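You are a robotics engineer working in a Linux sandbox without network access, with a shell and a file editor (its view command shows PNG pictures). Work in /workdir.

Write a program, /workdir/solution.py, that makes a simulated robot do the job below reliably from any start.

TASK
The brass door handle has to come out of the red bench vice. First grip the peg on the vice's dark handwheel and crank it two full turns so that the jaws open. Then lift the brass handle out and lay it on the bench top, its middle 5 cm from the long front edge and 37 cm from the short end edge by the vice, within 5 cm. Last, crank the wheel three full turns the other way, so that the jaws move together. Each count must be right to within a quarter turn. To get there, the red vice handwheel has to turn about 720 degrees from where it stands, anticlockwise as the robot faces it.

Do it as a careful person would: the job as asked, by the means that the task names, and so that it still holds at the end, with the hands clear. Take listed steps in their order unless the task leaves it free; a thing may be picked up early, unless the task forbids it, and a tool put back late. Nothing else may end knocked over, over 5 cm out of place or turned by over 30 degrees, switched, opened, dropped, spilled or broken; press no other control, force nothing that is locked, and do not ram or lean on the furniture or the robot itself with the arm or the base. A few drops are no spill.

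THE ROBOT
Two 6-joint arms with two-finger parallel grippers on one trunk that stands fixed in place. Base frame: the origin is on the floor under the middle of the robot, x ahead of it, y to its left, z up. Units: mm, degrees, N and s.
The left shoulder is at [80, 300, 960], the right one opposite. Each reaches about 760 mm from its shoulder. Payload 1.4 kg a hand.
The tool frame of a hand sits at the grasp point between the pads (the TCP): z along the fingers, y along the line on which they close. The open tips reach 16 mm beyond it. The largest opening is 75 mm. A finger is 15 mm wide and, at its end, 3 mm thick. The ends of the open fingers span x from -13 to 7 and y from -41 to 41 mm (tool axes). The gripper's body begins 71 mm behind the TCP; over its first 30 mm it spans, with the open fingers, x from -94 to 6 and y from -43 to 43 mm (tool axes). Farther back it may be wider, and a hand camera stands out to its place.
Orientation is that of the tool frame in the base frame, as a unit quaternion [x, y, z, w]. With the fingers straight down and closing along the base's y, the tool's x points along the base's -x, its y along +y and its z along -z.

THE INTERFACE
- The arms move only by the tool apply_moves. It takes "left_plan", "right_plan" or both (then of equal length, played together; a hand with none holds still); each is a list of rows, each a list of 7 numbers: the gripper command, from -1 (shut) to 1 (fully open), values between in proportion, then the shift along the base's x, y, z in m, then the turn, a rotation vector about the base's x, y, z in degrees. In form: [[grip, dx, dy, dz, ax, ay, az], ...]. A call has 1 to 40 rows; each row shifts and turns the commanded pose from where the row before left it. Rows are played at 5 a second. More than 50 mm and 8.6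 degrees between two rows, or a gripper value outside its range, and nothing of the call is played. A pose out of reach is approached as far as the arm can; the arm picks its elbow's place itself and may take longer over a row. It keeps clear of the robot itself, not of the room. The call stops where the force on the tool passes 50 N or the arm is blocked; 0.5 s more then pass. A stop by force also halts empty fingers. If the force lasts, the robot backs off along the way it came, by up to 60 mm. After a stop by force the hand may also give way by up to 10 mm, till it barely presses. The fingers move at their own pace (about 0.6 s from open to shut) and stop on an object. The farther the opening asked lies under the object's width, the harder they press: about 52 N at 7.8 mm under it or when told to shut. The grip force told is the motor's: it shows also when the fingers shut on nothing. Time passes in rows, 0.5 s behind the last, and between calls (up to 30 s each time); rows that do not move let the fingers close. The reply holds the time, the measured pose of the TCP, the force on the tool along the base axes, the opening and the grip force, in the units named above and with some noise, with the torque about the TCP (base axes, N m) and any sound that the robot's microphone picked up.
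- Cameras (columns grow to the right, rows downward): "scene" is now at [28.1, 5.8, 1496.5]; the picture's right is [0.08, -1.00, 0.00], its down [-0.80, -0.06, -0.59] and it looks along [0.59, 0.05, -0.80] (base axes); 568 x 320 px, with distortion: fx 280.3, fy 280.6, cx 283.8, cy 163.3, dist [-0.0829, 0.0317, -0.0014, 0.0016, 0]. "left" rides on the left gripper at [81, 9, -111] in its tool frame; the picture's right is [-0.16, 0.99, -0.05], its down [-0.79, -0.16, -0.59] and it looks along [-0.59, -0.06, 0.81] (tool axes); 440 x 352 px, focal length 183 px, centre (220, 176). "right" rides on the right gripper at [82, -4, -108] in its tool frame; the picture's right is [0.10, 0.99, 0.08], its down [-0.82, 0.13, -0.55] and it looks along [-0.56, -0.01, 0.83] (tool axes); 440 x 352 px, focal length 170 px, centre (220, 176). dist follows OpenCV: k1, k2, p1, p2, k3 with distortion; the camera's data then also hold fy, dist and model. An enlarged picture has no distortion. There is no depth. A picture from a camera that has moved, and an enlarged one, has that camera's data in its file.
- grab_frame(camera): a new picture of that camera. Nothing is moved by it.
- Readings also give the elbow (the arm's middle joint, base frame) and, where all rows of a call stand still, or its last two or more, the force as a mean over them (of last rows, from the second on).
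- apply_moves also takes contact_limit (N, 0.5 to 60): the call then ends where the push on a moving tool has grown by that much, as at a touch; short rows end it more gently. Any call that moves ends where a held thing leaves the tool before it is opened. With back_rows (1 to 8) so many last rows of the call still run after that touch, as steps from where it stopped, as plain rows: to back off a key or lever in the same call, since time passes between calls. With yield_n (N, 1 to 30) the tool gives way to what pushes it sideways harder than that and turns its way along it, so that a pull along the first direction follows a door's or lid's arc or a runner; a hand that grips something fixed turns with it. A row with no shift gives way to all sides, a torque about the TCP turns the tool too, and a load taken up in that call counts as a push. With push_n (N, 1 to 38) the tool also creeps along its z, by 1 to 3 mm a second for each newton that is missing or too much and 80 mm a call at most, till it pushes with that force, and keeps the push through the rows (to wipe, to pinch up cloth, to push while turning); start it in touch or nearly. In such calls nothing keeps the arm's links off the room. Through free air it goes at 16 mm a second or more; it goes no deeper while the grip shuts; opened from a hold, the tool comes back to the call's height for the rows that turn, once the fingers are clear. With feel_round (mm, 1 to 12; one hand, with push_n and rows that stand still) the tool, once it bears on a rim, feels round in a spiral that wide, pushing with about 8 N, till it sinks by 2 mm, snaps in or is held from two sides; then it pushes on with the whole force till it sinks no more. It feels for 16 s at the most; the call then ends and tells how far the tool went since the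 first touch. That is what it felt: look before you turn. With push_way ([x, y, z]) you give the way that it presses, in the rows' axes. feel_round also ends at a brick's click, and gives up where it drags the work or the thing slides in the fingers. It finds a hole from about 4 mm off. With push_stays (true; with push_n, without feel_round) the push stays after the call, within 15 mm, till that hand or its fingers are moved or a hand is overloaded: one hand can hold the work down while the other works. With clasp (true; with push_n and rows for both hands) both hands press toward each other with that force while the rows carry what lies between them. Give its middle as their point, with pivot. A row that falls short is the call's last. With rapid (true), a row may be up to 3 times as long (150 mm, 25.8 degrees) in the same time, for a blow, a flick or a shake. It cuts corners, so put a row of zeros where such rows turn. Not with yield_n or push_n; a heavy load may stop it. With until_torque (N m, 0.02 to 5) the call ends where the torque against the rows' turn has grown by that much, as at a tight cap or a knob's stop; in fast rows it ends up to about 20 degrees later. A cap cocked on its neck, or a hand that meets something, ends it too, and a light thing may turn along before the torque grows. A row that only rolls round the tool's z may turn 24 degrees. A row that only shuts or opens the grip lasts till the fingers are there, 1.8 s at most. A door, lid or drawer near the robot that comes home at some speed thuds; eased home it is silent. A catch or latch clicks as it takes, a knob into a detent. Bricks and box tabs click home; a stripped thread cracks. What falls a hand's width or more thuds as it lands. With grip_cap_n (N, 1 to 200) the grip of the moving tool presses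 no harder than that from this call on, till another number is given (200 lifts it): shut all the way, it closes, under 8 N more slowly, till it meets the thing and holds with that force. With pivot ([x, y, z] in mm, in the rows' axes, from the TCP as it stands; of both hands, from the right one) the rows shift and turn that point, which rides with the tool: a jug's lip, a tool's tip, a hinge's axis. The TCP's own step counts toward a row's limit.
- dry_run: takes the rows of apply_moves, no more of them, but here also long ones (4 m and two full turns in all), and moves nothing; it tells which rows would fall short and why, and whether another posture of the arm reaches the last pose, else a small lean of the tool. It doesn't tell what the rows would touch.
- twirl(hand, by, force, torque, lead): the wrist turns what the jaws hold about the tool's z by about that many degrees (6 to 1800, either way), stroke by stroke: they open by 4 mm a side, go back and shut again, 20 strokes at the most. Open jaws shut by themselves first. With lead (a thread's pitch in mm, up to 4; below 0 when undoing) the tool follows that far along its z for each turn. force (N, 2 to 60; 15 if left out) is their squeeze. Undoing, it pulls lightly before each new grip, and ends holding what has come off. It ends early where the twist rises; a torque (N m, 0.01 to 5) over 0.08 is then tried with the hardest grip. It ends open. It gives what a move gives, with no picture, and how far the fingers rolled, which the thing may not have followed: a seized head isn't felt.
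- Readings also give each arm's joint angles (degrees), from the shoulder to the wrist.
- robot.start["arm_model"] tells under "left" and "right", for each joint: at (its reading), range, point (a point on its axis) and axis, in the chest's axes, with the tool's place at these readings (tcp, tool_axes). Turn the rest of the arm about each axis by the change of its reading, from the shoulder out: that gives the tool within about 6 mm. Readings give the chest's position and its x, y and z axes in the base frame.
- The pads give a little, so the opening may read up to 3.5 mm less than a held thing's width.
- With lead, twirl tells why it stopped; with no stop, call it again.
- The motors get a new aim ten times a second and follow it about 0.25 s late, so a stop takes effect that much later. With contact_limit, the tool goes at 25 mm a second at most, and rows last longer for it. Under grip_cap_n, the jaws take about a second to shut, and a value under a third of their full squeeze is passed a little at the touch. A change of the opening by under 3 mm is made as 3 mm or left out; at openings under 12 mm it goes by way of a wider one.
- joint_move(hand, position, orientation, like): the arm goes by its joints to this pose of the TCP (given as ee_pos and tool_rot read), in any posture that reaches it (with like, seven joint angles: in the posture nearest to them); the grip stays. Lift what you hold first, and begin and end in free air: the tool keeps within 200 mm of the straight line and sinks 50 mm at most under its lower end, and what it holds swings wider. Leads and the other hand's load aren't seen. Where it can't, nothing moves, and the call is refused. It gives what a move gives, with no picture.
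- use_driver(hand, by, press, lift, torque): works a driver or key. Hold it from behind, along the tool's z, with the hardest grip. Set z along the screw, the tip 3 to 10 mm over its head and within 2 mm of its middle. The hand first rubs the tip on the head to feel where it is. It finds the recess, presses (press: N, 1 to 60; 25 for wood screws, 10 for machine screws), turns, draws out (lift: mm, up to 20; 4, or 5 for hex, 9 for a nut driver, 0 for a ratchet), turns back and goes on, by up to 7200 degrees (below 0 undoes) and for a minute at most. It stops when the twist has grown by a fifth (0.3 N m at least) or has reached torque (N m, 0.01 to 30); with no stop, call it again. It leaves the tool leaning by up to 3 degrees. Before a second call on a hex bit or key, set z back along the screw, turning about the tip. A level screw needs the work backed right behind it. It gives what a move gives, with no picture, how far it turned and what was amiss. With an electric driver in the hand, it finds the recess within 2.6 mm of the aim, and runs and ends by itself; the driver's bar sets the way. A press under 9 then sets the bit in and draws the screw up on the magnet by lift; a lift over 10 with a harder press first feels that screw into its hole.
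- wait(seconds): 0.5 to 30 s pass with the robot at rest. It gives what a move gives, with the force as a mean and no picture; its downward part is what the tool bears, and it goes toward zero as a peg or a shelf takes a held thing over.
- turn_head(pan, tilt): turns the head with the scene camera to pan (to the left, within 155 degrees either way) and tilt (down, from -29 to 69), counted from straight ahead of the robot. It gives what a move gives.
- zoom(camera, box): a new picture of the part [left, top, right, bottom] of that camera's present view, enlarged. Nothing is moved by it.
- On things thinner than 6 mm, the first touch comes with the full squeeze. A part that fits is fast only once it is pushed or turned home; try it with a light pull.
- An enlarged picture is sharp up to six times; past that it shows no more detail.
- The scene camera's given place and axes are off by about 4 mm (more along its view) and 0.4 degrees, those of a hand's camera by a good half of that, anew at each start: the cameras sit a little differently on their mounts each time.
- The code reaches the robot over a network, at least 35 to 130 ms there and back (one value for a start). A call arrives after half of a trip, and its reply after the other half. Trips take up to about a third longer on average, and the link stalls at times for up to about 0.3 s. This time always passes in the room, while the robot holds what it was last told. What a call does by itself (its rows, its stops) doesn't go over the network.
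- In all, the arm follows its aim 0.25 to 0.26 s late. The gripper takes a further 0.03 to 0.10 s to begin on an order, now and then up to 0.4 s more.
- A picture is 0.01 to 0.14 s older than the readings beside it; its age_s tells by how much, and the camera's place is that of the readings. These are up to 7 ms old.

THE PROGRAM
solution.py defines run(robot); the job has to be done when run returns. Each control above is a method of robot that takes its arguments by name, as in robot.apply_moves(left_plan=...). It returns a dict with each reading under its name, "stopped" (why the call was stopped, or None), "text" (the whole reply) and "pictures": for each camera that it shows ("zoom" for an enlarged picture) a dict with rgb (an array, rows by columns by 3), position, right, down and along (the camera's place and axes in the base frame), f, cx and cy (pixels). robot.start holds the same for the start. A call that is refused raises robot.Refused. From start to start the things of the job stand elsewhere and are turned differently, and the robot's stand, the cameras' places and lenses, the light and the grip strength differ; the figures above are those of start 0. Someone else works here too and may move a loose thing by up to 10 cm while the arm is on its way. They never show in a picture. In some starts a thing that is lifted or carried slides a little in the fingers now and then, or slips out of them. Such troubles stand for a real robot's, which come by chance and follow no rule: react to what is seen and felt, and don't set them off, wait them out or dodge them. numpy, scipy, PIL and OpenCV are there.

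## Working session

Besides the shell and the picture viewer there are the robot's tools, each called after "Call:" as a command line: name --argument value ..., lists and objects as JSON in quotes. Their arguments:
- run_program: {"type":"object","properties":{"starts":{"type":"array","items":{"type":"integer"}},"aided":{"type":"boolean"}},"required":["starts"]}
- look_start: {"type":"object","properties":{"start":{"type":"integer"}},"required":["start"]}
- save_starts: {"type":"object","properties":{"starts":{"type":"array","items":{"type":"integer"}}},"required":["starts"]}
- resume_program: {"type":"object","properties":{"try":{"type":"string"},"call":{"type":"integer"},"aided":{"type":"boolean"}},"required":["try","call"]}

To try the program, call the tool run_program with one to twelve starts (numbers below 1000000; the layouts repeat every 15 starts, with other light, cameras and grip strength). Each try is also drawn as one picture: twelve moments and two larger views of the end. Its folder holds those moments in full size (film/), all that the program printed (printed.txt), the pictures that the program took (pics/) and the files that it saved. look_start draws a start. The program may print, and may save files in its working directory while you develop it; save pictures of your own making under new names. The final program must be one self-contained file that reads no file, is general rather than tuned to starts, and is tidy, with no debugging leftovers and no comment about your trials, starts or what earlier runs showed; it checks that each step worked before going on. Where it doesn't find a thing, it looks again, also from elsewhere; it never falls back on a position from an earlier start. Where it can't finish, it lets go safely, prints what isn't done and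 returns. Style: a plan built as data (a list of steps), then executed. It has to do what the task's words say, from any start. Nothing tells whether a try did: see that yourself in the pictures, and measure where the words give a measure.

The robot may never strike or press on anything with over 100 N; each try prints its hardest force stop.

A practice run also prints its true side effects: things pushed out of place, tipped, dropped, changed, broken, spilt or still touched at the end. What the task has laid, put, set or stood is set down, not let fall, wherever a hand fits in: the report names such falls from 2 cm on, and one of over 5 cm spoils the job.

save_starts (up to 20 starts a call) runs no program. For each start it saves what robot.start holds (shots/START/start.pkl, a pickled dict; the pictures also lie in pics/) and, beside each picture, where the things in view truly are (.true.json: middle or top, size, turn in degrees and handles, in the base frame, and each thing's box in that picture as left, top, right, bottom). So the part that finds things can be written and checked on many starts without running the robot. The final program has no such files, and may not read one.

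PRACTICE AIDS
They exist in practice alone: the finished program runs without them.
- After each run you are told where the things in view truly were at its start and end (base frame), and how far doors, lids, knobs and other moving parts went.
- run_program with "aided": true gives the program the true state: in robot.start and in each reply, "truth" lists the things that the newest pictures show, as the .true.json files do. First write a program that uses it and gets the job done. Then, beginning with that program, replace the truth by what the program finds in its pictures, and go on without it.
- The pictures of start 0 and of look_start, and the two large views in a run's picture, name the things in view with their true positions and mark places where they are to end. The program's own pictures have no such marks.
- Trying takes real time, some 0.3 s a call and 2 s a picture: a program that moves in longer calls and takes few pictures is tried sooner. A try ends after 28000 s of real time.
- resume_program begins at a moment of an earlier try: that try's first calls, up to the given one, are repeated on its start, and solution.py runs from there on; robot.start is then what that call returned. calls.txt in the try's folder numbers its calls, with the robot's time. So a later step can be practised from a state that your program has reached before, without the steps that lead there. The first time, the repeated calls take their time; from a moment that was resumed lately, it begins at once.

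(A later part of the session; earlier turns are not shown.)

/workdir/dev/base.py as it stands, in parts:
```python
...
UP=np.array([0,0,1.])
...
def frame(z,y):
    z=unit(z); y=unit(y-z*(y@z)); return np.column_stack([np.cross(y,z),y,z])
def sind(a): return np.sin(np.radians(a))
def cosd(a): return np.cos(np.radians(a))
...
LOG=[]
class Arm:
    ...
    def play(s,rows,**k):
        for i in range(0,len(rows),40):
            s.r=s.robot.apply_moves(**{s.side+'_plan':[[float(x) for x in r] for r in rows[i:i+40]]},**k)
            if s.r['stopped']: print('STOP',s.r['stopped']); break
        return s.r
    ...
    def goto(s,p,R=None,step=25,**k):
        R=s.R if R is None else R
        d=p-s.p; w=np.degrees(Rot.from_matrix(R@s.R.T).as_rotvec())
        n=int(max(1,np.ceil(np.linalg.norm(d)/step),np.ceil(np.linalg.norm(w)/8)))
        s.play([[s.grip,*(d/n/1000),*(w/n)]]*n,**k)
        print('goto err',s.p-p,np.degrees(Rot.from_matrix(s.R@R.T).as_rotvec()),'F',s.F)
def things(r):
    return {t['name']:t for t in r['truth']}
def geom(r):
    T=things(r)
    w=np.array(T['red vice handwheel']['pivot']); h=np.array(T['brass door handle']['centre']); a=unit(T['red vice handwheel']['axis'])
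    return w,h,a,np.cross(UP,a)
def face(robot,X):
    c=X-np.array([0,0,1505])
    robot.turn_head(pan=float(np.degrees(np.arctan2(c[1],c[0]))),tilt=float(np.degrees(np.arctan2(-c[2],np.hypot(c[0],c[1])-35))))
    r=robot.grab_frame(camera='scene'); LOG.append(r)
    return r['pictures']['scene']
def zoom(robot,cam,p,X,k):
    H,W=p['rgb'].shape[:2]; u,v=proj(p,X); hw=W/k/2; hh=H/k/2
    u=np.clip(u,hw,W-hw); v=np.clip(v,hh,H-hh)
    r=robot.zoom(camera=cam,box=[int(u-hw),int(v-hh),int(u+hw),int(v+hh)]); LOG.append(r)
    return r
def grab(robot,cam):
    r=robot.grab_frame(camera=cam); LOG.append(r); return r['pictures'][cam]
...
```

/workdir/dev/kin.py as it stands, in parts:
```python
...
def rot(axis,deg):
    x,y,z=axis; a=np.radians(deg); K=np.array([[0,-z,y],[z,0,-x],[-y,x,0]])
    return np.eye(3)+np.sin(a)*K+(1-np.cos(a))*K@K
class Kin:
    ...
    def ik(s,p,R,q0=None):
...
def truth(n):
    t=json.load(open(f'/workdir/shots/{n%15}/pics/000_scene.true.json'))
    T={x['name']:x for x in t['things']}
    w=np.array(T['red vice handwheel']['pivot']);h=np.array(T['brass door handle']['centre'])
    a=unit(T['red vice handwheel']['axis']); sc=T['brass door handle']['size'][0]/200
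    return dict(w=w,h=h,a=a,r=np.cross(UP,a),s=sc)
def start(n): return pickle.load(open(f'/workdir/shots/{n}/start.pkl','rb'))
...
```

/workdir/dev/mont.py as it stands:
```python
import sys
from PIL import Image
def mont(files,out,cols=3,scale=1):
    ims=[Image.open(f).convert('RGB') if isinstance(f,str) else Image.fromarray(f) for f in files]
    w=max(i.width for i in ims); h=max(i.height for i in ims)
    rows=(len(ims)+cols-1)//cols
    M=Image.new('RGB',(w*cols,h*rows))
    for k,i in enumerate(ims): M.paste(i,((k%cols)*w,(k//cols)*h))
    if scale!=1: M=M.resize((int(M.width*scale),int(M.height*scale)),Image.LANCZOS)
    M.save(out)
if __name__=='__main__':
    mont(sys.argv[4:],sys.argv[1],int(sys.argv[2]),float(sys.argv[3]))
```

Call:
run_program --starts '[1]' --aided true

```text
start 1: the program ran to its end; ended at 21 s after 30 calls; force stops 0; side effects: none; picture: runs/004_start1/film.png
truly, at the start (base frame, mm): red vice handwheel middle [619.0, -22.0, 942.0], turned to 1740.0 degrees (shut 0.0, open 3600.0); brass door handle middle [696.0, -99.0, 949.0], turned 42.0 degrees; screwdrivers drawer middle [254.0, -612.0, 744.0], slid to 0.0 (shut 0.0, open 340.0); spanners drawer middle [634.0, -266.0, 744.0], slid to 0.0 (shut 0.0, open 340.0); skate wheel middle [569.0, -583.0, 891.0], turned 120.0 degrees; second skate wheel bearing middle [569.0, -583.0, 906.0], slid to 0.0 (shut 0.0, open 7.0); skate wheel middle [663.0, -508.0, 891.0], turned 36.0 degrees; skate wheel bearing middle [663.0, -508.0, 906.0], slid to 0.0 (shut 0.0, open 7.0); red vice jaw middle [689.0, -91.0, 956.0], slid to 29.0 (shut 0.0, open 60.0)
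truly, at the end (base frame, mm): red vice handwheel middle [619.0, -22.0, 942.0], turned to 1740.0 degrees (shut 0.0, open 3600.0); brass door handle middle [696.0, -99.0, 949.0], turned 42.0 degrees; red vice jaw middle [689.0, -91.0, 956.0], slid to 29.0 (shut 0.0, open 60.0); spanners drawer middle [634.0, -266.0, 744.0], slid to 0.0 (shut 0.0, open 340.0); oak batten middle [820.0, -302.0, 914.0], turned 168.0 degrees; skate wheel middle [663.0, -508.0, 891.0], turned 36.0 degrees; skate wheel middle [569.0, -583.0, 891.0], turned 120.0 degrees
truly, parts that move: red vice handwheel turns from 0 (shut) to 3600 (open) degrees: 1740 at the start, 1740 to 1740 on the way, 1740 at the end; screwdrivers drawer slides from 0 (shut) to 340 (open) mm: 0 at the start, 0 to 0 on the way, 0 at the end; spanners drawer slides from 0 (shut) to 340 (open) mm: 0 at the start, 0 to 0 on the way, 0 at the end; second skate wheel bearing slides from 0 (shut) to 7 (open) mm: 0 at the start, 0 to 0 on the way, 0 at the end; skate wheel bearing slides from 0 (shut) to 7 (open) mm: 0 at the start, 0 to 0 on the way, 0 at the end; red vice jaw slides from 0 (shut) to 60 (open) mm: 29 at the start, 29 to 29 on the way, 29 at the end
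ght_tool_rot: [0.0, 1.0, 0.004, 0.003]
right_force: [-3.4, 0.5, -2.5]
right_moment: [-0.01, -0.04, -0.04]
right_finger_gap: 75.0
right_grasp_force: 0.1
right_joint angles: [-0.4, 4.5, 0.0, 87.7, 87.5, 89.5, -0.4]
right_elbow: [101.0, -300.0, 1223.0]
right hand out of reach, approached as far as the arm can: row 7 (row 7: joint 4 at its end (1 is at the shoulder); short by 25.0 mm and 0.0 degrees)
right joints allow a turn about the tool's z of: [120.0, -120.0]
chest position: [-0.0, 0.0, 960.0]
chest axes: [[1.0, 0.0, 0.0], [0.0, 1.0, 0.0], [0.0, 0.0, 1.0]]
head pan, tilt: [-5.2, 41.7]
 t 4.2 p [ 305.4 -300.5 1033.3] F [-4.   0.2 -2.4] M [-1. -5. -1.] gap 75.0 0.0 q [-0.  4.  0. 88. 88. 90. -0.]
 t 5.0 p [ 305.4 -300.5 1033.3] F [-4.4 -0.4 -1.3] M [ 5. -5.  2.] gap 75.0 0.1 q [-0.  4.  0. 88. 88. 90. -0.]
 t 5.8 p [ 305.4 -300.5 1033.3] F [-2.8 -0.6 -3.1] M [ 3. -6.  3.] gap 75.0 0.2 q [-0.  4.  0. 88. 88. 90. -0.]
 t 6.5 p [ 305.4 -300.  1033.3] F [-2.5 -0.4 -2.5] M [ 1. -3.  1.] gap 75.0 0.1 q [-0.  4.  0. 88. 88. 90. -0.]
 t 7.3 p [ 305.4 -300.  1033.3] F [-3.4  0.8 -3. ] M [-3. -5.  3.] gap 75.0 0.0 q [-0.  4.  0. 88. 88. 90. -0.]
 t 8.1 p [ 305.6 -300.5 1034.1] F [ 0.6  0.  -0.8] M [-3. -4.  5.] gap 75.0 0.2 q [-0.  4.  0. 88. 88. 90. -0.]
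 t 8.9 p [ 305.5 -300.4 1034. ] F [-0.4  0.  -0.8] M [1. 0. 0.] gap 75.0 0.1 q [-0.  4.  0. 88. 88. 90. -0.]
 t 9.7 p [ 305.6 -300.8 1034.2] F [-0.2  0.3 -1.7] M [-4.  0. -5.] gap 75.0 0.0 q [-0.  4.  0. 87. 88. 90. -0.]
 t 10.5 p [ 305.6 -300.3 1034.2] F [-1.9 -0.1 -2.6] M [ 0. -3.  1.] gap 75.0 0.1 q [-0.  4.  0. 87. 88. 90. -0.]
goto err [-3.8 -0.3  3.1] [ 0.1  0.4 -0.4] F [-7.4 -0.8 -4. ]
 t 13.4 p [ 581.  -200.  1042.1] F [-7.4 -0.8 -4. ] M [ 1. 10. -9.] gap 75.0 0.1 q [  2.  22.   0.  81.  24.  57. -22.]
goto err [5.  1.2 6.8] [-0.  -1.3  0.2] F [1.4 0.  2.8]
 t 14.9 p [ 589.8 -198.5  975.8] F [1.4 0.  2.8] M [-2. 17. -3.] gap 75.0 0.1 q [  2.  25.   0.  92.   8.  56. -23.]
goto err [-1.  -2.2 -1.9] [ 0.7 -0.2  0.2] F [-11.7  -1.4  -4.3]
 t 16.1 p [ 613.5 -175.   997.1] F [-11.7  -1.4  -4.3] M [  9. -11.   8.] gap 75.0 0.0 q [  8.  42.   0.  51.  47.  66. -26.]
goto err [  0.7   3.3 -10.4] [-0.8  1.5 -0.4] F [6.9 0.1 1.9]
 t 17.7 p [ 555.9 -223.2  988.6] F [6.9 0.1 1.9] M [ 0. 10. -6.] gap 75.0 0.2 q [  3.  27.   0.  76.  41.  64. -30.]
goto err [-1.1  3.7  2.9] [0.  0.1 0.4] F [-2.7  0.5  1.3]
 t 20.9 p [521.4  36.4 961.9] F [-2.7  0.5  1.3] M [ 7. 10.  8.] gap 75.0 0.1 q [ 25.  21.   0. 102.  -1.  70. -12.]
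```

```bash
cd /workdir; head -5 runs/004_start1/printed.txt; ls runs/004_start1/pics/*.png; python3 dev/mont.py /tmp/a.png 3 1 $(ls runs/004_start1/pics/*.png | tail -11)
```

```text
goto err [ -0.3  -0.2 -51. ] [ 0.  -0.2 -0.1] F [-3.4  0.5 -2.5]
dict_keys([]) t: 3.4
left_ee_pos: [396.6, 297.3, 884.9]
left_tool_rot: [0.004, 1.0, -0.003, -0.001]
left_force: [-0.1, 0.0, -0.4]
runs/004_start1/pics/000_left.png
runs/004_start1/pics/000_right.png
runs/004_start1/pics/000_scene.png
runs/004_start1/pics/002_scene.png
runs/004_start1/pics/003_zoom.png
runs/004_start1/pics/004_zoom.png
runs/004_start1/pics/018_right.png
runs/004_start1/pics/019_zoom.png
runs/004_start1/pics/020_zoom.png
runs/004_start1/pics/022_right.png
runs/004_start1/pics/023_zoom.png
runs/004_start1/pics/025_right.png
runs/004_start1/pics/026_zoom.png
runs/004_start1/pics/027_zoom.png
runs/004_start1/pics/031_left.png
runs/004_start1/pics/032_zoom.png
runs/004_start1/pics/033_zoom.png
```

View /tmp/a.png

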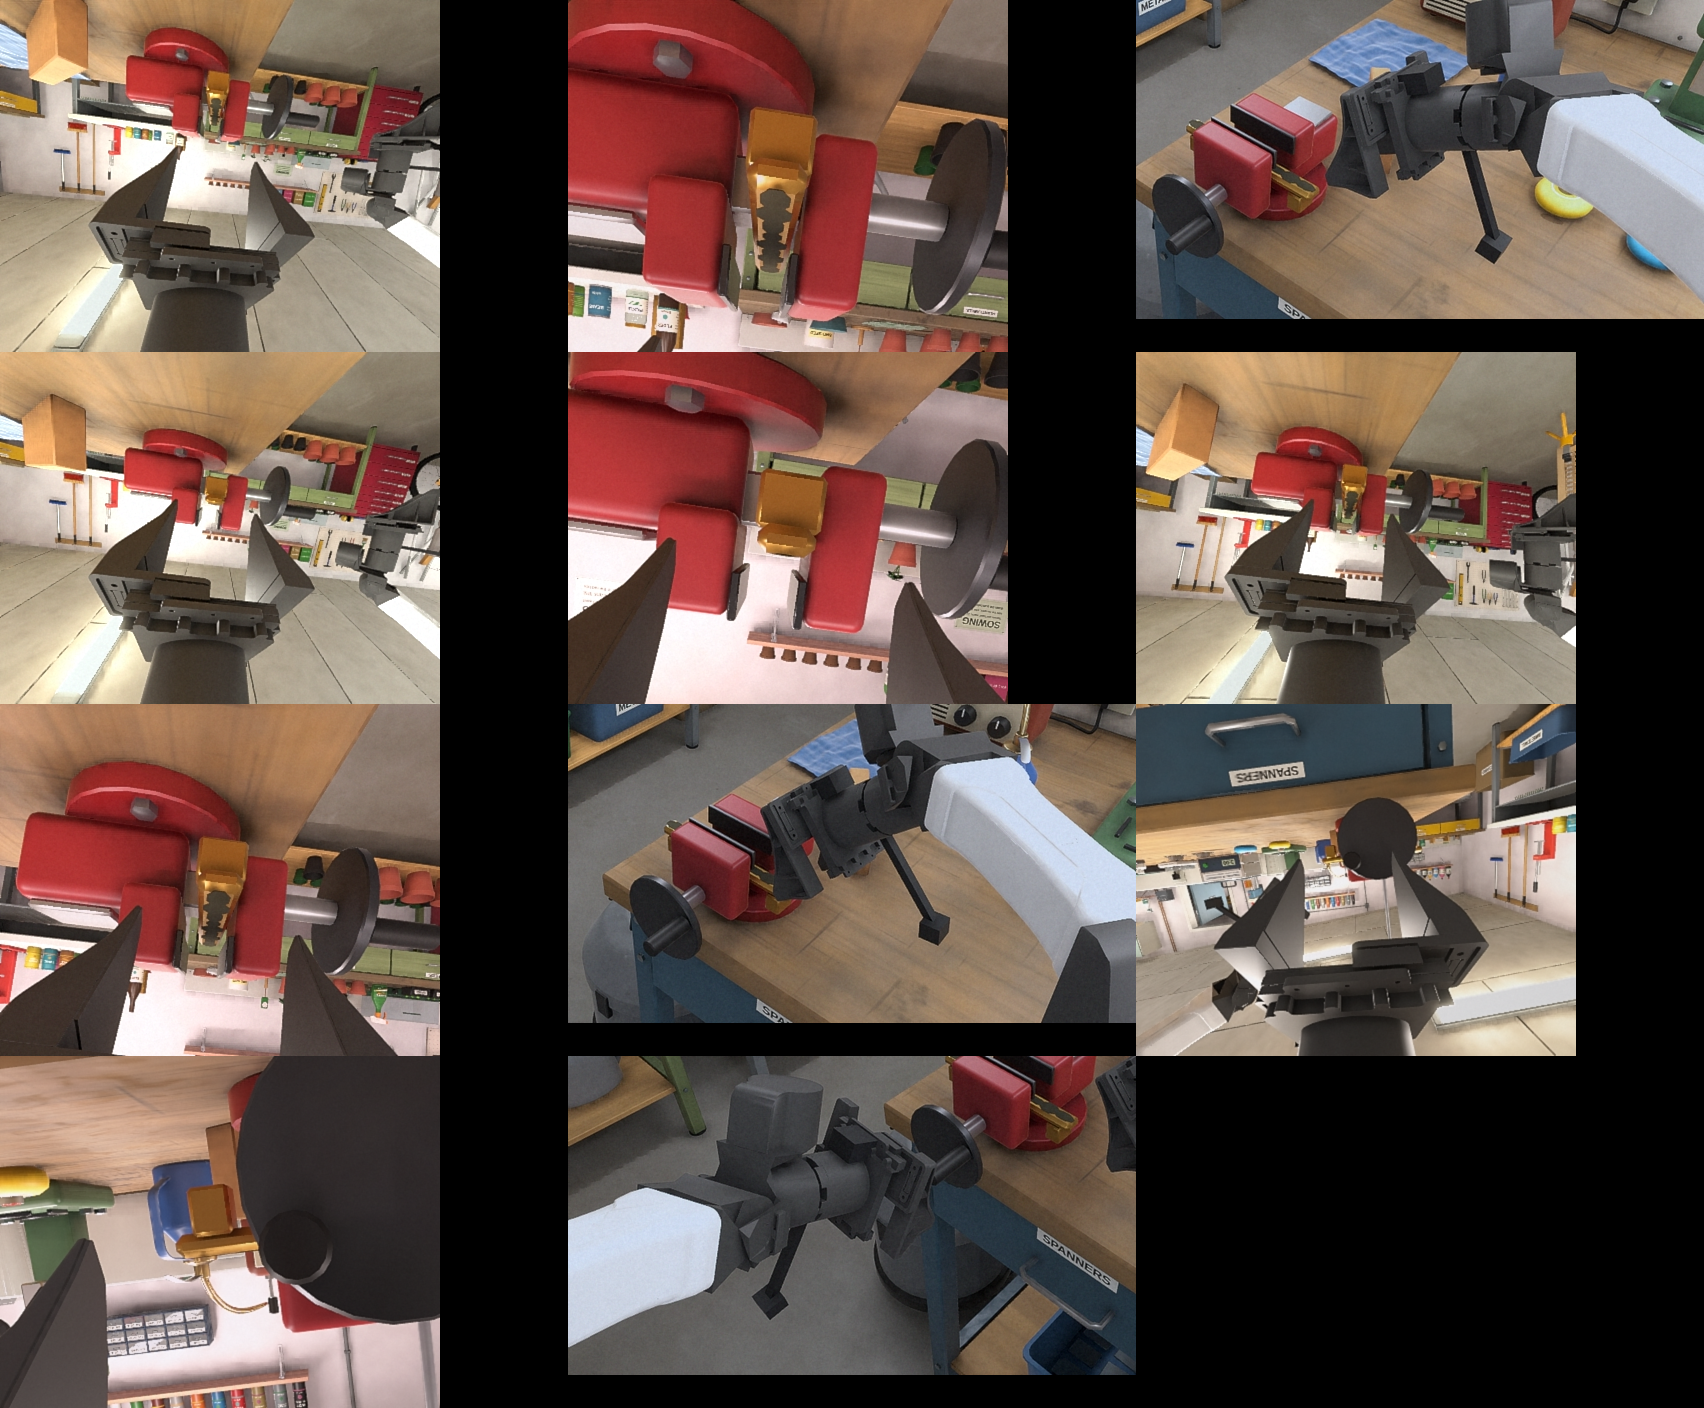

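```bash
cd /workdir; cat > dev/e2.py <<'E'
def main(robot):
    w,h,a,r=geom(robot.start)
    p=face(robot,(w+h)/2)
    L=Arm(robot,'left')
    R=frame(-a*cosd(10)-UP*sind(10),-r)
    peg=lambda th: w+a*45+42*(r*cosd(th)+UP*sind(th))
    cmd=[L.p]
    def go(x,n=4,**k):
        L.play([[L.grip,*((x-cmd[0])/n/1000),0,0,0]]*n,**k); cmd[0]=x
        print('err',np.array([a,r,UP])@(L.p-x),'F',np.array([a,r,UP])@L.F,'gap',L.gap)
    L.goto(peg(30)+a*80,R); cmd[0]=peg(30)+a*80
    for k in range(4): go(cmd[0]+UP*2,1)
    for k in range(8): go(cmd[0]-UP*2,1)
    go(peg(30)+a*40); q=grab(robot,'left')
    go(peg(30)); zoom(robot,'left',q,L.p+a*40,3)
    L.grip=-1; go(peg(30),6,grip_cap_n=15); zoom(robot,'left',q,L.p+a*40,3); zoom(robot,'scene',p,w+a*30,5)
    box=[150,110,290,222]
    th=30
    for k in range(12):
        rows=[]
        for i in range(4):
            rows.append([-1,*((peg(th+15)-peg(th)+a*.25)/1000),0,0,0]); th+=15
        L.play(rows); cmd[0]=peg(th)+a*(th-30)/60
        z=robot.zoom(camera='left',box=box); LOG.append(z)
        print(th-30,things(z).get('red vice handwheel',{}).get('now',0)-1740,'err',np.array([a,r,UP])@(L.p-cmd[0]),'F',np.array([a,r,UP])@L.F,'gap',L.gap)
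    print(L.r['text'][-400:])
    zoom(robot,'scene',p,w+a*30,3)
E
cat dev/base.py dev/e2.py > solution.py
```

```text
(no output)
```

Call:
run_program --starts '[0]' --aided true

```text
start 0: the program ran to its end; ended at 40 s after 47 calls; force stops 0; side effects: red vice wheel is still touched; picture: runs/005_start0/film.png
truly, at the start (base frame, mm): red vice handwheel middle [553.0, 79.0, 945.0], turned to 1740.0 degrees (shut 0.0, open 3600.0); brass door handle middle [660.0, 91.0, 952.0], turned 94.0 degrees; main bench top [1091.0, -810.0, 882.0], turned -86.0 degrees; red vice jaw middle [650.0, 91.0, 960.0], slid to 29.0 (shut 0.0, open 60.0)
truly, at the end (base frame, mm): red vice handwheel middle [553.0, 80.0, 946.0], turned to 1750.1 degrees (shut 0.0, open 3600.0); brass door handle middle [660.0, 91.0, 952.0], turned 94.0 degrees; main bench top [1091.0, -810.0, 882.0], turned -86.0 degrees; red vice jaw middle [650.0, 91.0, 960.0], slid to 29.2 (shut 0.0, open 60.0); spanners drawer middle [753.0, -60.0, 747.0], slid to 0.0 (shut 0.0, open 340.0); oak batten middle [893.0, 169.0, 917.0], turned -104.0 degrees
truly, parts that move: red vice handwheel turns from 0 (shut) to 3600 (open) degrees: 1740 at the start, 1738.9 to 1776.3 on the way, 1750.1 at the end; red vice jaw slides from 0 (shut) to 60 (open) mm: 29 at the start, 29 to 29.6 on the way, 29.2 at the end; spanners drawer slides from 0 (shut) to 340 (open) mm: 0 at the start, 0 to 0 on the way, 0 at the end
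goto err [1.2 0.9 2.3] [-0.3  0.4 -0.1] F [-2.4  1.   0.9]
err [-1.1 -0.5  0.1] F [ 0.2 -1.8  1.1] gap 75.0
err [-1.2 -0.2 -1. ] F [-0.3  0.3  1.8] gap 75.0
err [-1.1 -0.2 -2.6] F [-0.9  0.6 -1.7] gap 75.0
err [-0.5 -0.3 -5.1] F [-0.9 -0.7 -4.9] gap 75.0
err [-0.7 -0.8 -3.7] F [0.4 0.6 0.6] gap 75.0
err [-0.7 -0.5 -1.4] F [-0.7 -0.5  0.9] gap 75.0
err [-0.8 -0.3  1.2] F [-0.4 -0.7  1.3] gap 75.0
err [-1.6  0.4  4.4] F [ 0.8 -0.3  2. ] gap 75.0
err [-1.3  0.6  4.9] F [-0.1  0.4  1.9] gap 75.0
err [-1.6  0.5  5.7] F [-0.5  0.6  2.4] gap 75.0
err [-1.5  0.8  4.8] F [-0.7 -0.2  2.4] gap 75.0
err [-1.8  1.   4.6] F [ 0.1 -0.3  3. ] gap 75.0
err [ 0.9 -0.9  2.7] F [ 2.6 -3.   0.2] gap 75.0
err [ 1.8 -0.3  3.2] F [ 3.1 -2.   1.1] gap 75.0
err [1.  0.3 2.4] F [ 2.8 -1.8  1.6] gap 19.6
60 4.2999999999999545 err [ -0.3  32.1 -12.5] F [-14.2  16.   -7. ] gap 20.7
120 14.299999999999955 err [-1.5 61.8 15.1] F [-18.7  23.1  -7.2] gap 24.0
180 19.700000000000045 err [-2.2 58.3 58.9] F [-2.4 11.4  6.2] gap 24.4
240 19.09999999999991 err [-5.  25.6 75.3] F [12.1 -4.  10.9] gap 20.0
300 7.0 err [-7.1 -1.2 48.8] F [ 9.4 -8.8  7.8] gap 20.5
360 -1.099999999999909 err [-6.6  3.2  4.5] F [-4.5  2.1 -4. ] gap 20.0
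420 5.099999999999909 err [-8.3 32.1 -9.4] F [-22.3  20.2  -9.1] gap 20.5
480 28.0 err [-9.2 53.8 26.2] F [-19.7  20.5  -3.5] gap 23.8
540 36.299999999999955 err [-9.1 47.6 70.8] F [-1.6  7.2 10.2] gap 22.9
600 36.0 err [-10.6  14.9  88. ] F [12.9 -6.4 12.6] gap 19.8
660 18.40000000000009 err [-12.1  -4.9  61.4] F [  8.7 -11.8  11.1] gap 21.6
720 10.099999999999909 err [-13.3  -1.1  17.1] F [-9.   2.1 -2. ] gap 20.7
ht_force: [0.1, 0.3, 1.1]
right_moment: [0.0, 0.02, 0.03]
right_finger_gap: 75.0
right_grasp_force: 0.0
right_joint angles: [-0.4, 26.7, 0.0, 93.4, 59.7, 90.4, -0.3]
right_elbow: [199.1, -301.0, 1196.1]
left joints allow a turn about the tool's z of: [130.0, -100.0]
chest position: [0.2, -0.1, 960.0]
chest axes: [[1.0, 0.0, -0.0002], [0.0, 1.0, 0.0], [0.0002, 0.0, 1.0]]
head pan, tilt: [8.1, 44.0]
```

```bash
cd /workdir; python3 dev/mont.py /tmp/a.png 4 0.6 $(ls runs/005_start0/pics/*.png | tail -17 | head -8)
```

```text
(no output)
```

View /tmp/a.png

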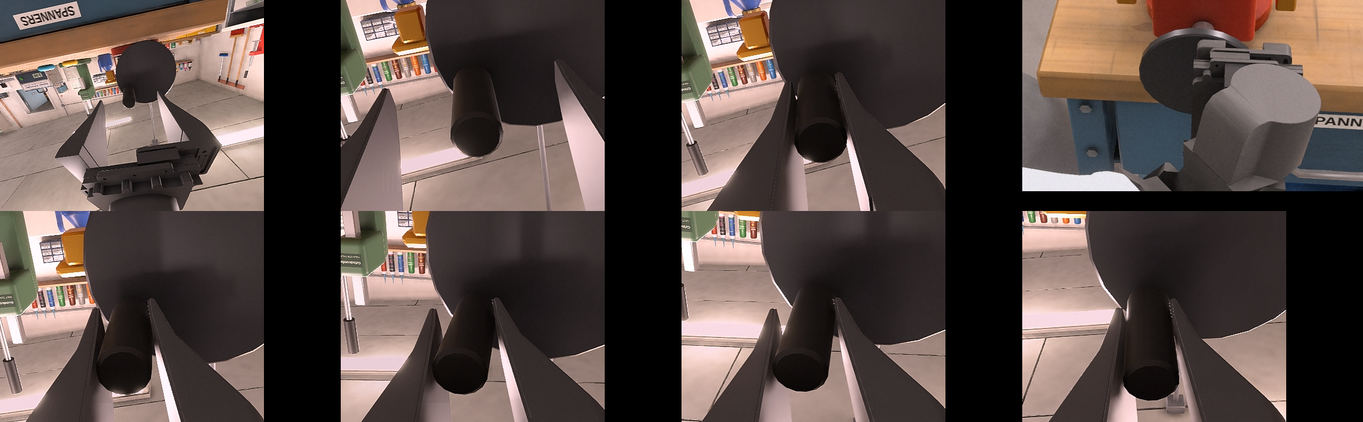

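```bash
cd /workdir; cat > dev/e3.py <<'E'
def main(robot):
    w,h,a,r=geom(robot.start)
    B=np.array([a,r,UP])
    p=face(robot,(w+h)/2)
    L=Arm(robot,'left')
    R0=frame(-a,-r)
    Rr=lambda ro: Rot.from_rotvec(a*np.radians(ro)).as_matrix()@R0
    peg=lambda th: w+a*(45+(th-30)/60)+42*(r*cosd(th)+UP*sind(th))
    cmd=[L.p,L.R]
    def path(ps,**k):
        rows=[]
        for x,R in ps:
            d=x-cmd[0]; wv=np.degrees(Rot.from_matrix(R@cmd[1].T).as_rotvec())
            n=int(max(1,np.ceil(np.linalg.norm(d)/20),np.ceil(np.linalg.norm(wv)/8)))
            rows+=[[L.grip,*(d/n/1000),*(wv/n)]]*n; cmd[:]=x,R
        L.play(rows,**k)
    def rep(t,pic=False):
        z=robot.zoom(camera='left',box=[150,110,290,222]) if pic else L.r
        print(t,round(things(z).get('red vice handwheel',{}).get('now',0)-1740,1),'err',B@(L.p-cmd[0]),'rot',B@np.degrees(Rot.from_matrix(L.R@cmd[1].T).as_rotvec()),'F',B@L.F,'M',B@L.M*10,'gap',L.gap,L.r['left_grasp_force'],'j6',L.q[-1])
    mode=robot.start['head pan, tilt'][0]<5
    ro=-90 if mode else 0
    path([(peg(30)+a*80,Rr(ro))]); rep('pre')
    path([(peg(30),Rr(ro))]); rep('at',1)
    L.grip=-1; path([(peg(30),Rr(ro))]*10,grip_cap_n=200 if mode else 3); rep('grip',1)
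    th=30
    for k in range(12):
        ps=[]
        for i in range(2):
            th+=7.5; ro+=7.5*mode
            ps.append((peg(th),Rr(ro)))
        path(ps); rep(th-30,k%2)
    for k in range(12):
        ps=[]
        for i in range(2):
            th-=7.5; ro-=7.5*mode
            ps.append((peg(th),Rr(ro)))
        path(ps); rep(th-30,k%2)
E
cat dev/base.py dev/e3.py > solution.py
```

```text
(no output)
```

Call:
run_program --starts '[1,16]' --aided true

```text
start 1: the program ran to its end; ended at 35 s after 43 calls; force stops 0; side effects: red vice wheel is still touched; picture: runs/006_start1/film.png
truly, at the start (base frame, mm): red vice handwheel middle [619.0, -22.0, 942.0], turned to 1740.0 degrees (shut 0.0, open 3600.0); brass door handle middle [696.0, -99.0, 949.0], turned 42.0 degrees; screwdrivers drawer middle [254.0, -612.0, 744.0], slid to 0.0 (shut 0.0, open 340.0); spanners drawer middle [634.0, -266.0, 744.0], slid to 0.0 (shut 0.0, open 340.0); skate wheel middle [569.0, -583.0, 891.0], turned 120.0 degrees; second skate wheel bearing middle [569.0, -583.0, 906.0], slid to 0.0 (shut 0.0, open 7.0); skate wheel middle [663.0, -508.0, 891.0], turned 36.0 degrees; skate wheel bearing middle [663.0, -508.0, 906.0], slid to 0.0 (shut 0.0, open 7.0); red vice jaw middle [689.0, -91.0, 956.0], slid to 29.0 (shut 0.0, open 60.0)
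truly, at the end (base frame, mm): red vice handwheel middle [619.0, -22.0, 942.0], turned to 1742.2 degrees (shut 0.0, open 3600.0); brass door handle middle [696.0, -99.0, 949.0], turned 42.0 degrees; red vice jaw middle [689.0, -91.0, 956.0], slid to 29.0 (shut 0.0, open 60.0); spanners drawer middle [634.0, -266.0, 744.0], slid to 0.0 (shut 0.0, open 340.0); screwdrivers drawer middle [254.0, -612.0, 744.0], slid to 0.0 (shut 0.0, open 340.0); skate wheel middle [569.0, -583.0, 891.0], turned 120.0 degrees; second skate wheel bearing middle [569.0, -583.0, 906.0], slid to 0.0 (shut 0.0, open 7.0); oak batten middle [820.0, -302.0, 914.0], turned 168.0 degrees; skate wheel middle [663.0, -508.0, 891.0], turned 36.0 degrees; skate wheel bearing middle [663.0, -508.0, 906.0], slid to 0.0 (shut 0.0, open 7.0)
truly, parts that move: red vice handwheel turns from 0 (shut) to 3600 (open) degrees: 1740 at the start, 1740 to 1918.6 on the way, 1742.2 at the end; screwdrivers drawer slides from 0 (shut) to 340 (open) mm: 0 at the start, 0 to 0 on the way, 0 at the end; spanners drawer slides from 0 (shut) to 340 (open) mm: 0 at the start, 0 to 0 on the way, 0 at the end; second skate wheel bearing slides from 0 (shut) to 7 (open) mm: 0 at the start, 0 to 0 on the way, 0 at the end; skate wheel bearing slides from 0 (shut) to 7 (open) mm: 0 at the start, 0 to 0 on the way, 0 at the end; red vice jaw slides from 0 (shut) to 60 (open) mm: 29 at the start, 29 to 32 on the way, 29 at the end
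[-0.2  1.4 -1.8] M [-3.  -3.8  2. ] gap 19.3 53.1 j6 -61.8
45.0 44.5 err [ 4.   0.3 -2.1] rot [-1.5 -0.3  0. ] F [7.7 2.7 0.6] M [-1.  -4.8  1.3] gap 19.3 52.5 j6 -46.6
60.0 59.9 err [ 4.1  0.1 -0.7] rot [-0.8 -0.1 -0.1] F [ 6.7  3.  -0.7] M [-0.7  0.7  0. ] gap 19.3 52.8 j6 -31.0
75.0 74.3 err [4.3 0.  0.6] rot [-1.3 -0.2 -0. ] F [ 0.   0.  -1.8] M [-1.   1.7 -2.7] gap 19.3 52.5 j6 -16.4
90.0 89.4 err [ 4.3 -1.4  1.1] rot [-1.  -0.2  0.1] F [8.5 4.5 1.1] M [-1.6  1.2  0.2] gap 19.3 53.5 j6 -1.1
105.0 104.0 err [ 4.6 -2.6  1.9] rot [-1.  -0.2  0.2] F [4.7 2.5 1.8] M [-1.7  1.4 -0.7] gap 19.2 53.1 j6 13.8
120.0 118.3 err [ 4.5 -3.7  2.6] rot [-1.6 -0.1  0.5] F [4.  2.7 0.6] M [-1.3  1.5 -1.2] gap 19.2 53.1 j6 28.4
135.0 132.9 err [ 4.2 -5.3  2.4] rot [-1.7 -0.   0.9] F [7.2 2.6 3.9] M [-1.2 -1.3 -4.6] gap 19.2 53.6 j6 43.3
150.0 148.0 err [ 4.3 -6.4  1.9] rot [-1.5 -0.1  1. ] F [4.5 1.5 1.6] M [-1.3  1.1 -1.6] gap 19.2 53.2 j6 58.5
165.0 163.3 err [ 3.9 -7.8  0.5] rot [-1.1 -0.4  1.3] F [7.4 4.1 0.4] M [-0.7  0.5  2.8] gap 19.2 52.6 j6 73.8
180.0 178.5 err [ 4.  -8.8 -1. ] rot [-0.6 -0.7  1.5] F [4.1 2.2 0.9] M [-1.7 -1.1  1.7] gap 19.2 52.6 j6 88.9
165.0 166.3 err [ 4.1 -7.7 -1.5] rot [ 1.8 -0.1  1.5] F [-0.4 -2.6 -2.1] M [ 1.8 -4.   5.1] gap 19.2 53.1 j6 76.7
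150.0 151.7 err [ 4.1 -7.4 -0.9] rot [2.1 0.1 1. ] F [-0.7 -3.3  0.5] M [ 2.3 -5.5  0.8] gap 19.2 52.5 j6 62.1
135.0 136.3 err [ 4.4 -6.4  0.5] rot [1.6 0.2 0.8] F [-4.8 -6.7 -1.1] M [ 2.4 -3.7 -1.5] gap 19.2 52.5 j6 46.8
120.0 121.5 err [ 4.4 -5.8  0.6] rot [1.9 0.4 0.4] F [ 1.6 -1.4 -2.3] M [1.9 1.7 6. ] gap 19.2 53.0 j6 32.1
105.0 107.2 err [ 4.2 -5.   0.7] rot [ 2.5  0.2 -0. ] F [ 2.4 -0.6 -1.1] M [ 2.  -2.5  4.4] gap 19.2 52.8 j6 17.5
90.0 92.0 err [ 4.1 -3.7  0.5] rot [ 2.2  0.2 -0.2] F [6.6 0.7 2.2] M [ 3.3 -3.7  2.7] gap 19.2 53.4 j6 2.3
75.0 76.7 err [ 4.  -2.5  0.7] rot [ 1.9  0.  -0.3] F [ 1.7 -2.7  0. ] M [ 3.4 -0.3  0.3] gap 19.2 52.7 j6 -13.1
60.0 61.5 err [ 4.  -0.9  0.2] rot [ 1.7 -0.1 -0.5] F [ 6.2 -0.2 -0.5] M [ 0.9  3.7 -1.2] gap 19.2 52.8 j6 -28.4
45.0 46.8 err [ 4.  -0.3 -0.9] rot [ 2.  -0.2 -0.7] F [5.2 0.3 0.3] M [ 1.4  5.  -0.1] gap 19.2 52.6 j6 -43.1
30.0 32.2 err [ 3.9  0.3 -1.5] rot [ 2.1 -0.8 -0.4] F [ 1.9 -1.3 -0.8] M [ 2.6  4.2 -1.8] gap 19.2 53.2 j6 -58.2
15.0 17.3 err [ 3.6  0.7 -2.9] rot [ 2.2 -1.  -0.4] F [9.9 1.4 3.6] M [ 3.2  3.2 -1.6] gap 19.2 53.3 j6 -73.1
0.0 2.2 err [ 3.4  0.7 -4.3] rot [ 2.1 -1.1 -0.3] F [7.7 1.9 1.4] M [ 2.2  4.6 -0.9] gap 19.2 53.1 j6 -88.2

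start 16: the program ran to its end; ended at 42 s after 43 calls; force stops 0; side effects: red vice wheel is still touched; picture: runs/006_start16/film.png
truly, at the start (base frame, mm): red vice handwheel middle [619.0, -22.0, 942.0], turned to 1740.0 degrees (shut 0.0, open 3600.0); brass door handle middle [696.0, -99.0, 949.0], turned 42.0 degrees; screwdrivers drawer middle [254.0, -612.0, 744.0], slid to 0.0 (shut 0.0, open 340.0); spanners drawer middle [634.0, -266.0, 744.0], slid to 0.0 (shut 0.0, open 340.0); skate wheel middle [569.0, -583.0, 891.0], turned 120.0 degrees; second skate wheel bearing middle [569.0, -583.0, 906.0], slid to 0.0 (shut 0.0, open 7.0); skate wheel middle [663.0, -508.0, 891.0], turned 36.0 degrees; skate wheel bearing middle [663.0, -508.0, 906.0], slid to 0.0 (shut 0.0, open 7.0); red vice jaw middle [689.0, -91.0, 956.0], slid to 29.0 (shut 0.0, open 60.0)
truly, at the end (base frame, mm): red vice handwheel middle [620.0, -22.0, 942.0], turned to 1744.9 degrees (shut 0.0, open 3600.0); brass door handle middle [696.0, -99.0, 949.0], turned 42.0 degrees; red vice jaw middle [688.0, -91.0, 956.0], slid to 29.1 (shut 0.0, open 60.0); spanners drawer middle [634.0, -266.0, 744.0], slid to 0.0 (shut 0.0, open 340.0); screwdrivers drawer middle [254.0, -612.0, 744.0], slid to 0.0 (shut 0.0, open 340.0); skate wheel middle [569.0, -583.0, 891.0], turned 120.0 degrees; second skate wheel bearing middle [569.0, -583.0, 906.0], slid to 0.0 (shut 0.0, open 7.0); oak batten middle [820.0, -302.0, 914.0], turned 168.0 degrees; skate wheel middle [663.0, -508.0, 891.0], turned 36.0 degrees; skate wheel bearing middle [663.0, -508.0, 906.0], slid to 0.0 (shut 0.0, open 7.0)
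truly, parts that move: red vice handwheel turns from 0 (shut) to 3600 (open) degrees: 1740 at the start, 1739.9 to 1745.2 on the way, 1744.9 at the end; screwdrivers drawer slides from 0 (shut) to 340 (open) mm: 0 at the start, 0 to 0 on the way, 0 at the end; spanners drawer slides from 0 (shut) to 340 (open) mm: 0 at the start, 0 to 0 on the way, 0 at the end; second skate wheel bearing slides from 0 (shut) to 7 (open) mm: 0 at the start, 0 to 0 on the way, 0 at the end; skate wheel bearing slides from 0 (shut) to 7 (open) mm: 0 at the start, 0 to 0 on the way, 0 at the end; red vice jaw slides from 0 (shut) to 60 (open) mm: 29 at the start, 29 to 29.1 on the way, 29.1 at the end
] F [2.2 4.9 0.2] M [-0.2 -0.6  1.1] gap 20.2 6.8 j6 0.4
60.0 1.3 err [  0.9  27.7 -17.3] rot [ 2.3 -2.8 -4.4] F [5.3 5.4 0.5] M [-0.1 -0.9  2.2] gap 21.1 5.6 j6 0.9
75.0 1.9 err [  0.6  37.4 -15.5] rot [ 2.9 -2.8 -6.3] F [4.6 8.2 0.7] M [-0.3 -0.6  1.1] gap 22.2 4.9 j6 1.5
90.0 2.1 err [ -0.1  46.6 -11.5] rot [ 3.4 -2.7 -7.9] F [7.4 8.3 2.3] M [ 0.4 -2.2  2.2] gap 23.4 5.9 j6 2.0
105.0 2.2 err [-1.1 54.8 -5. ] rot [  3.9  -1.8 -10.1] F [11.1 11.2  3. ] M [ 0.2 -0.5  2.8] gap 24.6 6.8 j6 2.9
120.0 2.2 err [-1.9 61.1  3.6] rot [  3.9  -0.8 -12.2] F [12.1 12.4  4.3] M [ 1.2 -1.9  2.3] gap 26.1 5.5 j6 3.7
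135.0 2.2 err [-2.7 65.1 13.7] rot [  2.9   0.7 -13.6] F [13.3 12.1  5.9] M [ 1.3 -1.7  1.7] gap 27.0 6.4 j6 3.8
150.0 2.2 err [-4.  66.5 24.2] rot [  2.1   2.4 -14.1] F [13.2 13.3  6.9] M [ 1.3 -2.   0.6] gap 27.8 6.2 j6 4.2
165.0 2.2 err [-6.  65.4 34.5] rot [  1.2   3.9 -14.3] F [11.8 10.9  7.4] M [ 2.3 -2.4 -0.8] gap 28.5 5.5 j6 4.4
180.0 2.1 err [-7.9 61.9 43. ] rot [  0.2   5.2 -14. ] F [8.  8.7 7. ] M [ 1.7 -2.4 -0.4] gap 28.6 6.3 j6 4.3
165.0 2.1 err [-7.7 65.7 33.1] rot [  0.3   5.2 -14.1] F [6.8 9.9 4.5] M [ 1.7 -1.8  0.1] gap 28.6 5.8 j6 4.3
150.0 2.1 err [-7.9 66.7 22. ] rot [  1.2   3.7 -14. ] F [4.4 8.9 1.9] M [ 1.  -0.9  0.6] gap 28.6 6.2 j6 4.2
135.0 2.1 err [-7.4 65.6 10.4] rot [  2.4   2.1 -13.5] F [ 3.8 10.   1.1] M [ 1.5 -0.9  0.3] gap 28.5 5.3 j6 4.2
120.0 2.1 err [-7.  61.2  0.1] rot [  3.2   0.7 -12.5] F [ 0.6  8.1 -0.8] M [ 1.3 -1.1  0. ] gap 28.3 4.9 j6 3.8
105.0 2.1 err [-6.7 54.3 -8.7] rot [  3.6  -0.8 -11.3] F [-2.1  5.4 -0.7] M [ 1.9 -1.   0.2] gap 28.3 4.2 j6 3.4
90.0 2.1 err [ -5.9  45.4 -15.3] rot [ 3.6 -1.5 -9. ] F [-4.8  4.1 -2.3] M [ 1.5 -1.3  0.4] gap 28.2 3.6 j6 2.8
75.0 4.5 err [ -4.6  34.2 -17.2] rot [ 3.  -1.8 -6.3] F [-7.3  2.1 -3. ] M [ 1.2 -0.9  0.3] gap 27.8 2.6 j6 2.0
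60.0 4.8 err [ -3.1  23.4 -17.8] rot [ 2.6 -1.9 -4.6] F [-6.2 -0.  -3.3] M [ 1.2 -0.9  0.1] gap 27.7 2.0 j6 1.6
STOP stopped in row 2 (left hand): the held thing left the tool; the commanded pose is now the measured one
45.0 5.2 err [ -2.1  17.8 -16.1] rot [ 2.2 -2.1 -3.3] F [0.9 0.4 0. ] M [-0.7  1.2 -0.2] gap 20.6 5.4 j6 1.2
30.0 5.2 err [ -2.6  11.1 -12.2] rot [ 1.9 -1.5 -2.5] F [-2.2 -2.4  0.4] M [ 0.1 -0.2 -0.7] gap 20.3 3.5 j6 1.2
15.0 5.2 err [-2.7  3.6 -6. ] rot [ 1.5 -0.8 -1. ] F [-1.6 -2.2  1.5] M [ 0.6 -0.3 -0.3] gap 19.8 1.8 j6 1.2
0.0 4.9 err [-2.3 -2.3  1.8] rot [ 0.9  0.  -0.2] F [ 0.1 -3.   2.6] M [ 0.  -0.1  0. ] gap 19.8 6.1 j6 0.9
```

```bash
cd /workdir/dev; cat > reach2.py <<'E'
from kin import *
np.set_printoptions(precision=0,suppress=True,linewidth=200)
for n in (0,5,10):
    T=truth(n); a,r,w,h=T['a'],T['r'],T['w'],T['h']
    print('layout',n,w,a*100)
    for side,end in (('left',-1),('left',1),('right',1)):
        K=Kin(start(0),side)
        for phi in (0,10,20,30,40,50,60):
          o=[]
          for lean in range(0,91,10):
            for sg in (1,-1):
              R=rot(r,phi)@frame(-UP*np.cos(np.radians(lean))-end*r*np.sin(np.radians(lean)),sg*a)
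              ms=[];q=None
              for p in (h+end*80*r+10*UP,h+end*80*r+80*UP,h+(200+end*80)*r-45*UP+13*a):
                q,e,m=K.ik(p,R,q); ms.append(int(m) if e<1 else -1)
              if ms[0]>0:o.append((lean,sg,*ms))
          if o: print('  ',side,'end',end,'phi',phi,*o)
print(rot(r,30)@-UP*100)
E
python3 reach2.py | tr -d ','
```

```text
layout 0 [557.  84. 942.] [-100.   -7.    0.]
   left end -1 phi 30 (0 1 15 -1 -1) (10 1 18 -1 -1) (20 1 20 -1 -1) (20 -1 32 -1 -1) (30 1 22 -1 -1) (30 -1 39 -1 -1) (40 1 24 -1 -1) (40 -1 39 -1 -1) (50 -1 37 -1 -1) (60 1 19 -1 1) (60 -1 30 11 -1) (70 -1 19 -1 -1) (80 -1 8 -1 -1)
   left end -1 phi 40 (0 1 16 16 -1) (0 -1 43 -1 -1) (10 1 19 19 3) (10 -1 44 28 -1) (20 1 21 21 5) (20 -1 41 39 -1) (30 1 23 23 7) (30 -1 39 39 33) (40 1 24 24 7) (40 -1 38 38 47) (50 1 26 26 7) (50 -1 36 36 53) (60 -1 31 31 49) (70 -1 20 20 38) (80 -1 9 9 27)
   left end -1 phi 50 (0 1 17 17 2) (0 -1 44 44 -1) (10 1 20 20 6) (10 -1 42 42 -1) (20 1 22 22 8) (20 -1 40 40 42) (30 1 23 23 10) (30 -1 38 38 50) (40 1 25 25 11) (40 -1 36 36 49) (50 1 26 26 11) (50 -1 35 35 48) (60 1 27 27 9) (60 -1 32 32 49) (70 -1 20 20 40) (80 -1 9 9 28)
   left end -1 phi 60 (0 1 19 19 7) (0 -1 41 41 -1) (10 1 21 21 10) (10 -1 39 39 44) (20 1 23 23 12) (20 -1 37 37 47) (30 1 24 24 14) (30 -1 36 36 45) (40 1 25 25 15) (40 -1 34 34 44) (50 1 26 26 15) (50 -1 33 33 44) (60 1 27 27 14) (60 -1 33 33 44) (70 -1 20 20 41) (80 -1 9 9 29)
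   left end 1 phi 50 (0 1 6 -1 -1) (10 1 1 -1 -1)
   left end 1 phi 60 (0 1 9 9 -1) (0 -1 19 -1 -1) (10 1 5 5 -1)
   right end 1 phi 40 (20 -1 11 -1 30) (30 -1 15 -1 33) (40 1 24 -1 27) (50 1 32 -1 23) (60 1 34 -1 -1) (70 1 27 -1 7) (80 1 16 -1 -1) (90 1 7 -1 -1)
   right end 1 phi 50 (0 -1 11 -1 -1) (10 -1 14 14 28) (20 1 39 -1 -1) (20 -1 16 16 30) (30 1 43 20 29) (30 -1 17 17 32) (40 1 42 34 27) (40 -1 18 18 35) (50 1 42 38 24) (50 -1 18 -1 -1) (60 1 40 38 19) (70 1 29 29 8) (80 1 17 17 -1) (90 1 7 7 -1)
   right end 1 phi 60 (0 1 30 -1 34) (0 -1 14 14 26) (10 1 43 29 33) (10 -1 17 17 28) (20 1 41 41 31) (20 -1 18 18 29) (30 1 40 40 29) (30 -1 19 19 31) (40 1 39 39 27) (40 -1 20 20 33) (50 1 38 38 24) (50 -1 20 20 30) (60 1 39 39 20) (60 -1 20 -1 -1) (70 1 30 30 11) (80 1 18 18 -1) (90 1 7 7 -1)
layout 5 [568. 129. 951.] [-99.  11.   0.]
   left end -1 phi 40 (0 1 28 -1 -1) (0 -1 34 -1 -1) (10 1 31 -1 -1) (10 -1 32 -1 6) (20 1 30 -1 16) (20 -1 29 -1 -1) (30 -1 26 -1 -1) (40 -1 23 -1 -1) (50 -1 18 -1 42)
   left end -1 phi 50 (0 1 28 28 14) (0 -1 33 33 38) (10 1 30 30 16) (10 -1 31 31 45) (20 1 33 33 18) (20 -1 29 29 43) (30 1 35 19 19) (30 -1 26 26 41) (40 1 28 -1 20) (40 -1 24 24 40) (50 -1 19 19 40) (60 -1 12 -1 -1)
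   left end -1 phi 60 (0 1 28 28 16) (0 -1 32 32 44) (10 1 30 30 18) (10 -1 30 30 41) (20 1 32 32 20) (20 -1 29 29 40) (30 1 34 34 21) (30 -1 27 27 38) (40 1 36 35 22) (40 -1 24 24 37) (50 -1 21 21 37) (60 -1 15 15 37)
   left end 1 phi 40 (0 1 15 -1 -1)
   left end 1 phi 50 (0 1 17 17 -1) (0 -1 30 -1 -1) (10 1 14 11 -1) (20 1 10 -1 -1)
   left end 1 phi 60 (0 1 19 19 7) (0 -1 41 39 -1) (10 1 16 16 -1) (10 -1 41 -1 -1) (20 1 13 13 -1) (30 1 7 7 -1)
   right end 1 phi 10 (90 1 21 -1 -1)
   right end 1 phi 20 (80 1 24 -1 10) (90 1 21 -1 1)
   right end 1 phi 30 (70 1 32 -1 -1) (80 1 29 -1 11) (90 1 21 21 1)
   right end 1 phi 40 (30 -1 5 -1 19) (40 -1 5 -1 -1) (50 1 35 -1 -1) (50 -1 5 -1 -1) (60 1 44 -1 34) (60 -1 3 -1 -1) (70 1 41 29 23) (80 1 30 30 12) (90 1 21 21 2)
   right end 1 phi 50 (10 -1 4 -1 -1) (20 -1 6 6 19) (30 1 32 -1 41) (30 -1 8 8 20) (40 1 47 11 39) (40 -1 9 9 22) (50 1 50 36 38) (50 -1 9 9 22) (60 1 51 43 36) (60 -1 8 8 23) (70 1 43 43 24) (70 -1 5 -1 -1) (80 1 32 32 12) (90 1 22 22 2)
   right end 1 phi 60 (0 -1 4 4 16) (10 -1 8 8 19) (20 1 39 -1 -1) (20 -1 11 11 21) (30 1 47 36 38) (30 -1 12 12 22) (40 1 45 45 37) (40 -1 13 13 23) (50 1 45 45 36) (50 -1 13 13 24) (60 1 45 45 36) (60 -1 12 12 24) (70 1 45 45 24) (70 -1 10 10 20) (80 1 33 33 13) (90 1 22 22 2)
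layout 10 [570.  76. 952.] [-100.    5.    0.]
   left end -1 phi 40 (0 1 21 -1 -1) (0 -1 11 -1 -1) (10 1 24 -1 -1) (10 -1 35 -1 -1) (20 1 26 -1 -1) (20 -1 36 -1 -1) (30 1 28 -1 12) (30 -1 34 -1 -1) (40 -1 32 -1 -1) (50 -1 30 -1 -1) (60 -1 27 -1 43)
   left end -1 phi 50 (0 1 22 22 8) (0 -1 39 31 -1) (10 1 24 24 11) (10 -1 37 37 -1) (20 1 26 26 13) (20 -1 35 35 37) (30 1 28 28 14) (30 -1 33 33 46) (40 1 30 23 15) (40 -1 32 32 45) (50 -1 30 30 45) (60 -1 27 27 45) (70 -1 16 -1 33)
   left end -1 phi 60 (0 1 23 23 11) (0 -1 37 37 -1) (10 1 25 25 14) (10 -1 35 35 44) (20 1 26 26 16) (20 -1 34 34 44) (30 1 28 28 17) (30 -1 32 32 42) (40 1 29 29 18) (40 -1 31 31 41) (50 1 31 31 18) (50 -1 29 29 41) (60 1 1 -1 -1) (60 -1 27 27 41) (70 -1 15 15 35) (80 -1 4 -1 23)
   left end 1 phi 50 (0 1 11 -1 -1)
   left end 1 phi 60 (0 1 14 14 -1) (10 1 11 11 -1) (20 1 5 -1 -1)
   right end 1 phi 20 (90 1 12 -1 -1)
   right end 1 phi 30 (70 1 24 -1 17) (80 1 21 -1 -1) (90 1 13 13 -1)
   right end 1 phi 40 (20 -1 9 -1 25) (30 -1 11 -1 -1) (40 1 30 -1 33) (40 -1 12 -1 -1) (50 1 40 -1 -1) (50 -1 11 -1 -1) (60 1 44 -1 27) (60 -1 7 -1 -1) (70 1 32 22 16) (80 1 22 22 6) (90 1 13 13 -1)
   right end 1 phi 50 (0 -1 7 -1 -1) (10 -1 10 10 24) (20 1 34 -1 36) (20 -1 12 12 26) (30 1 47 11 34) (30 -1 13 13 27) (40 1 46 35 32) (40 -1 14 14 29) (50 1 45 42 30) (50 -1 14 14 31) (60 1 46 45 27) (60 -1 13 -1 24) (70 1 34 34 16) (80 1 23 23 5) (90 1 13 13 -1)
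   right end 1 phi 60 (0 -1 10 10 22) (10 1 43 -1 36) (10 -1 13 13 24) (20 1 44 40 34) (20 -1 15 15 26) (30 1 43 43 33) (30 -1 16 16 27) (40 1 42 42 31) (40 -1 17 17 29) (50 1 41 41 30) (50 -1 17 17 31) (60 1 42 42 27) (60 -1 16 16 24) (70 1 35 35 16) (70 -1 14 -1 -1) (80 1 24 24 4) (90 1 13 13 -1)
[ 50.  -2. -87.]
```

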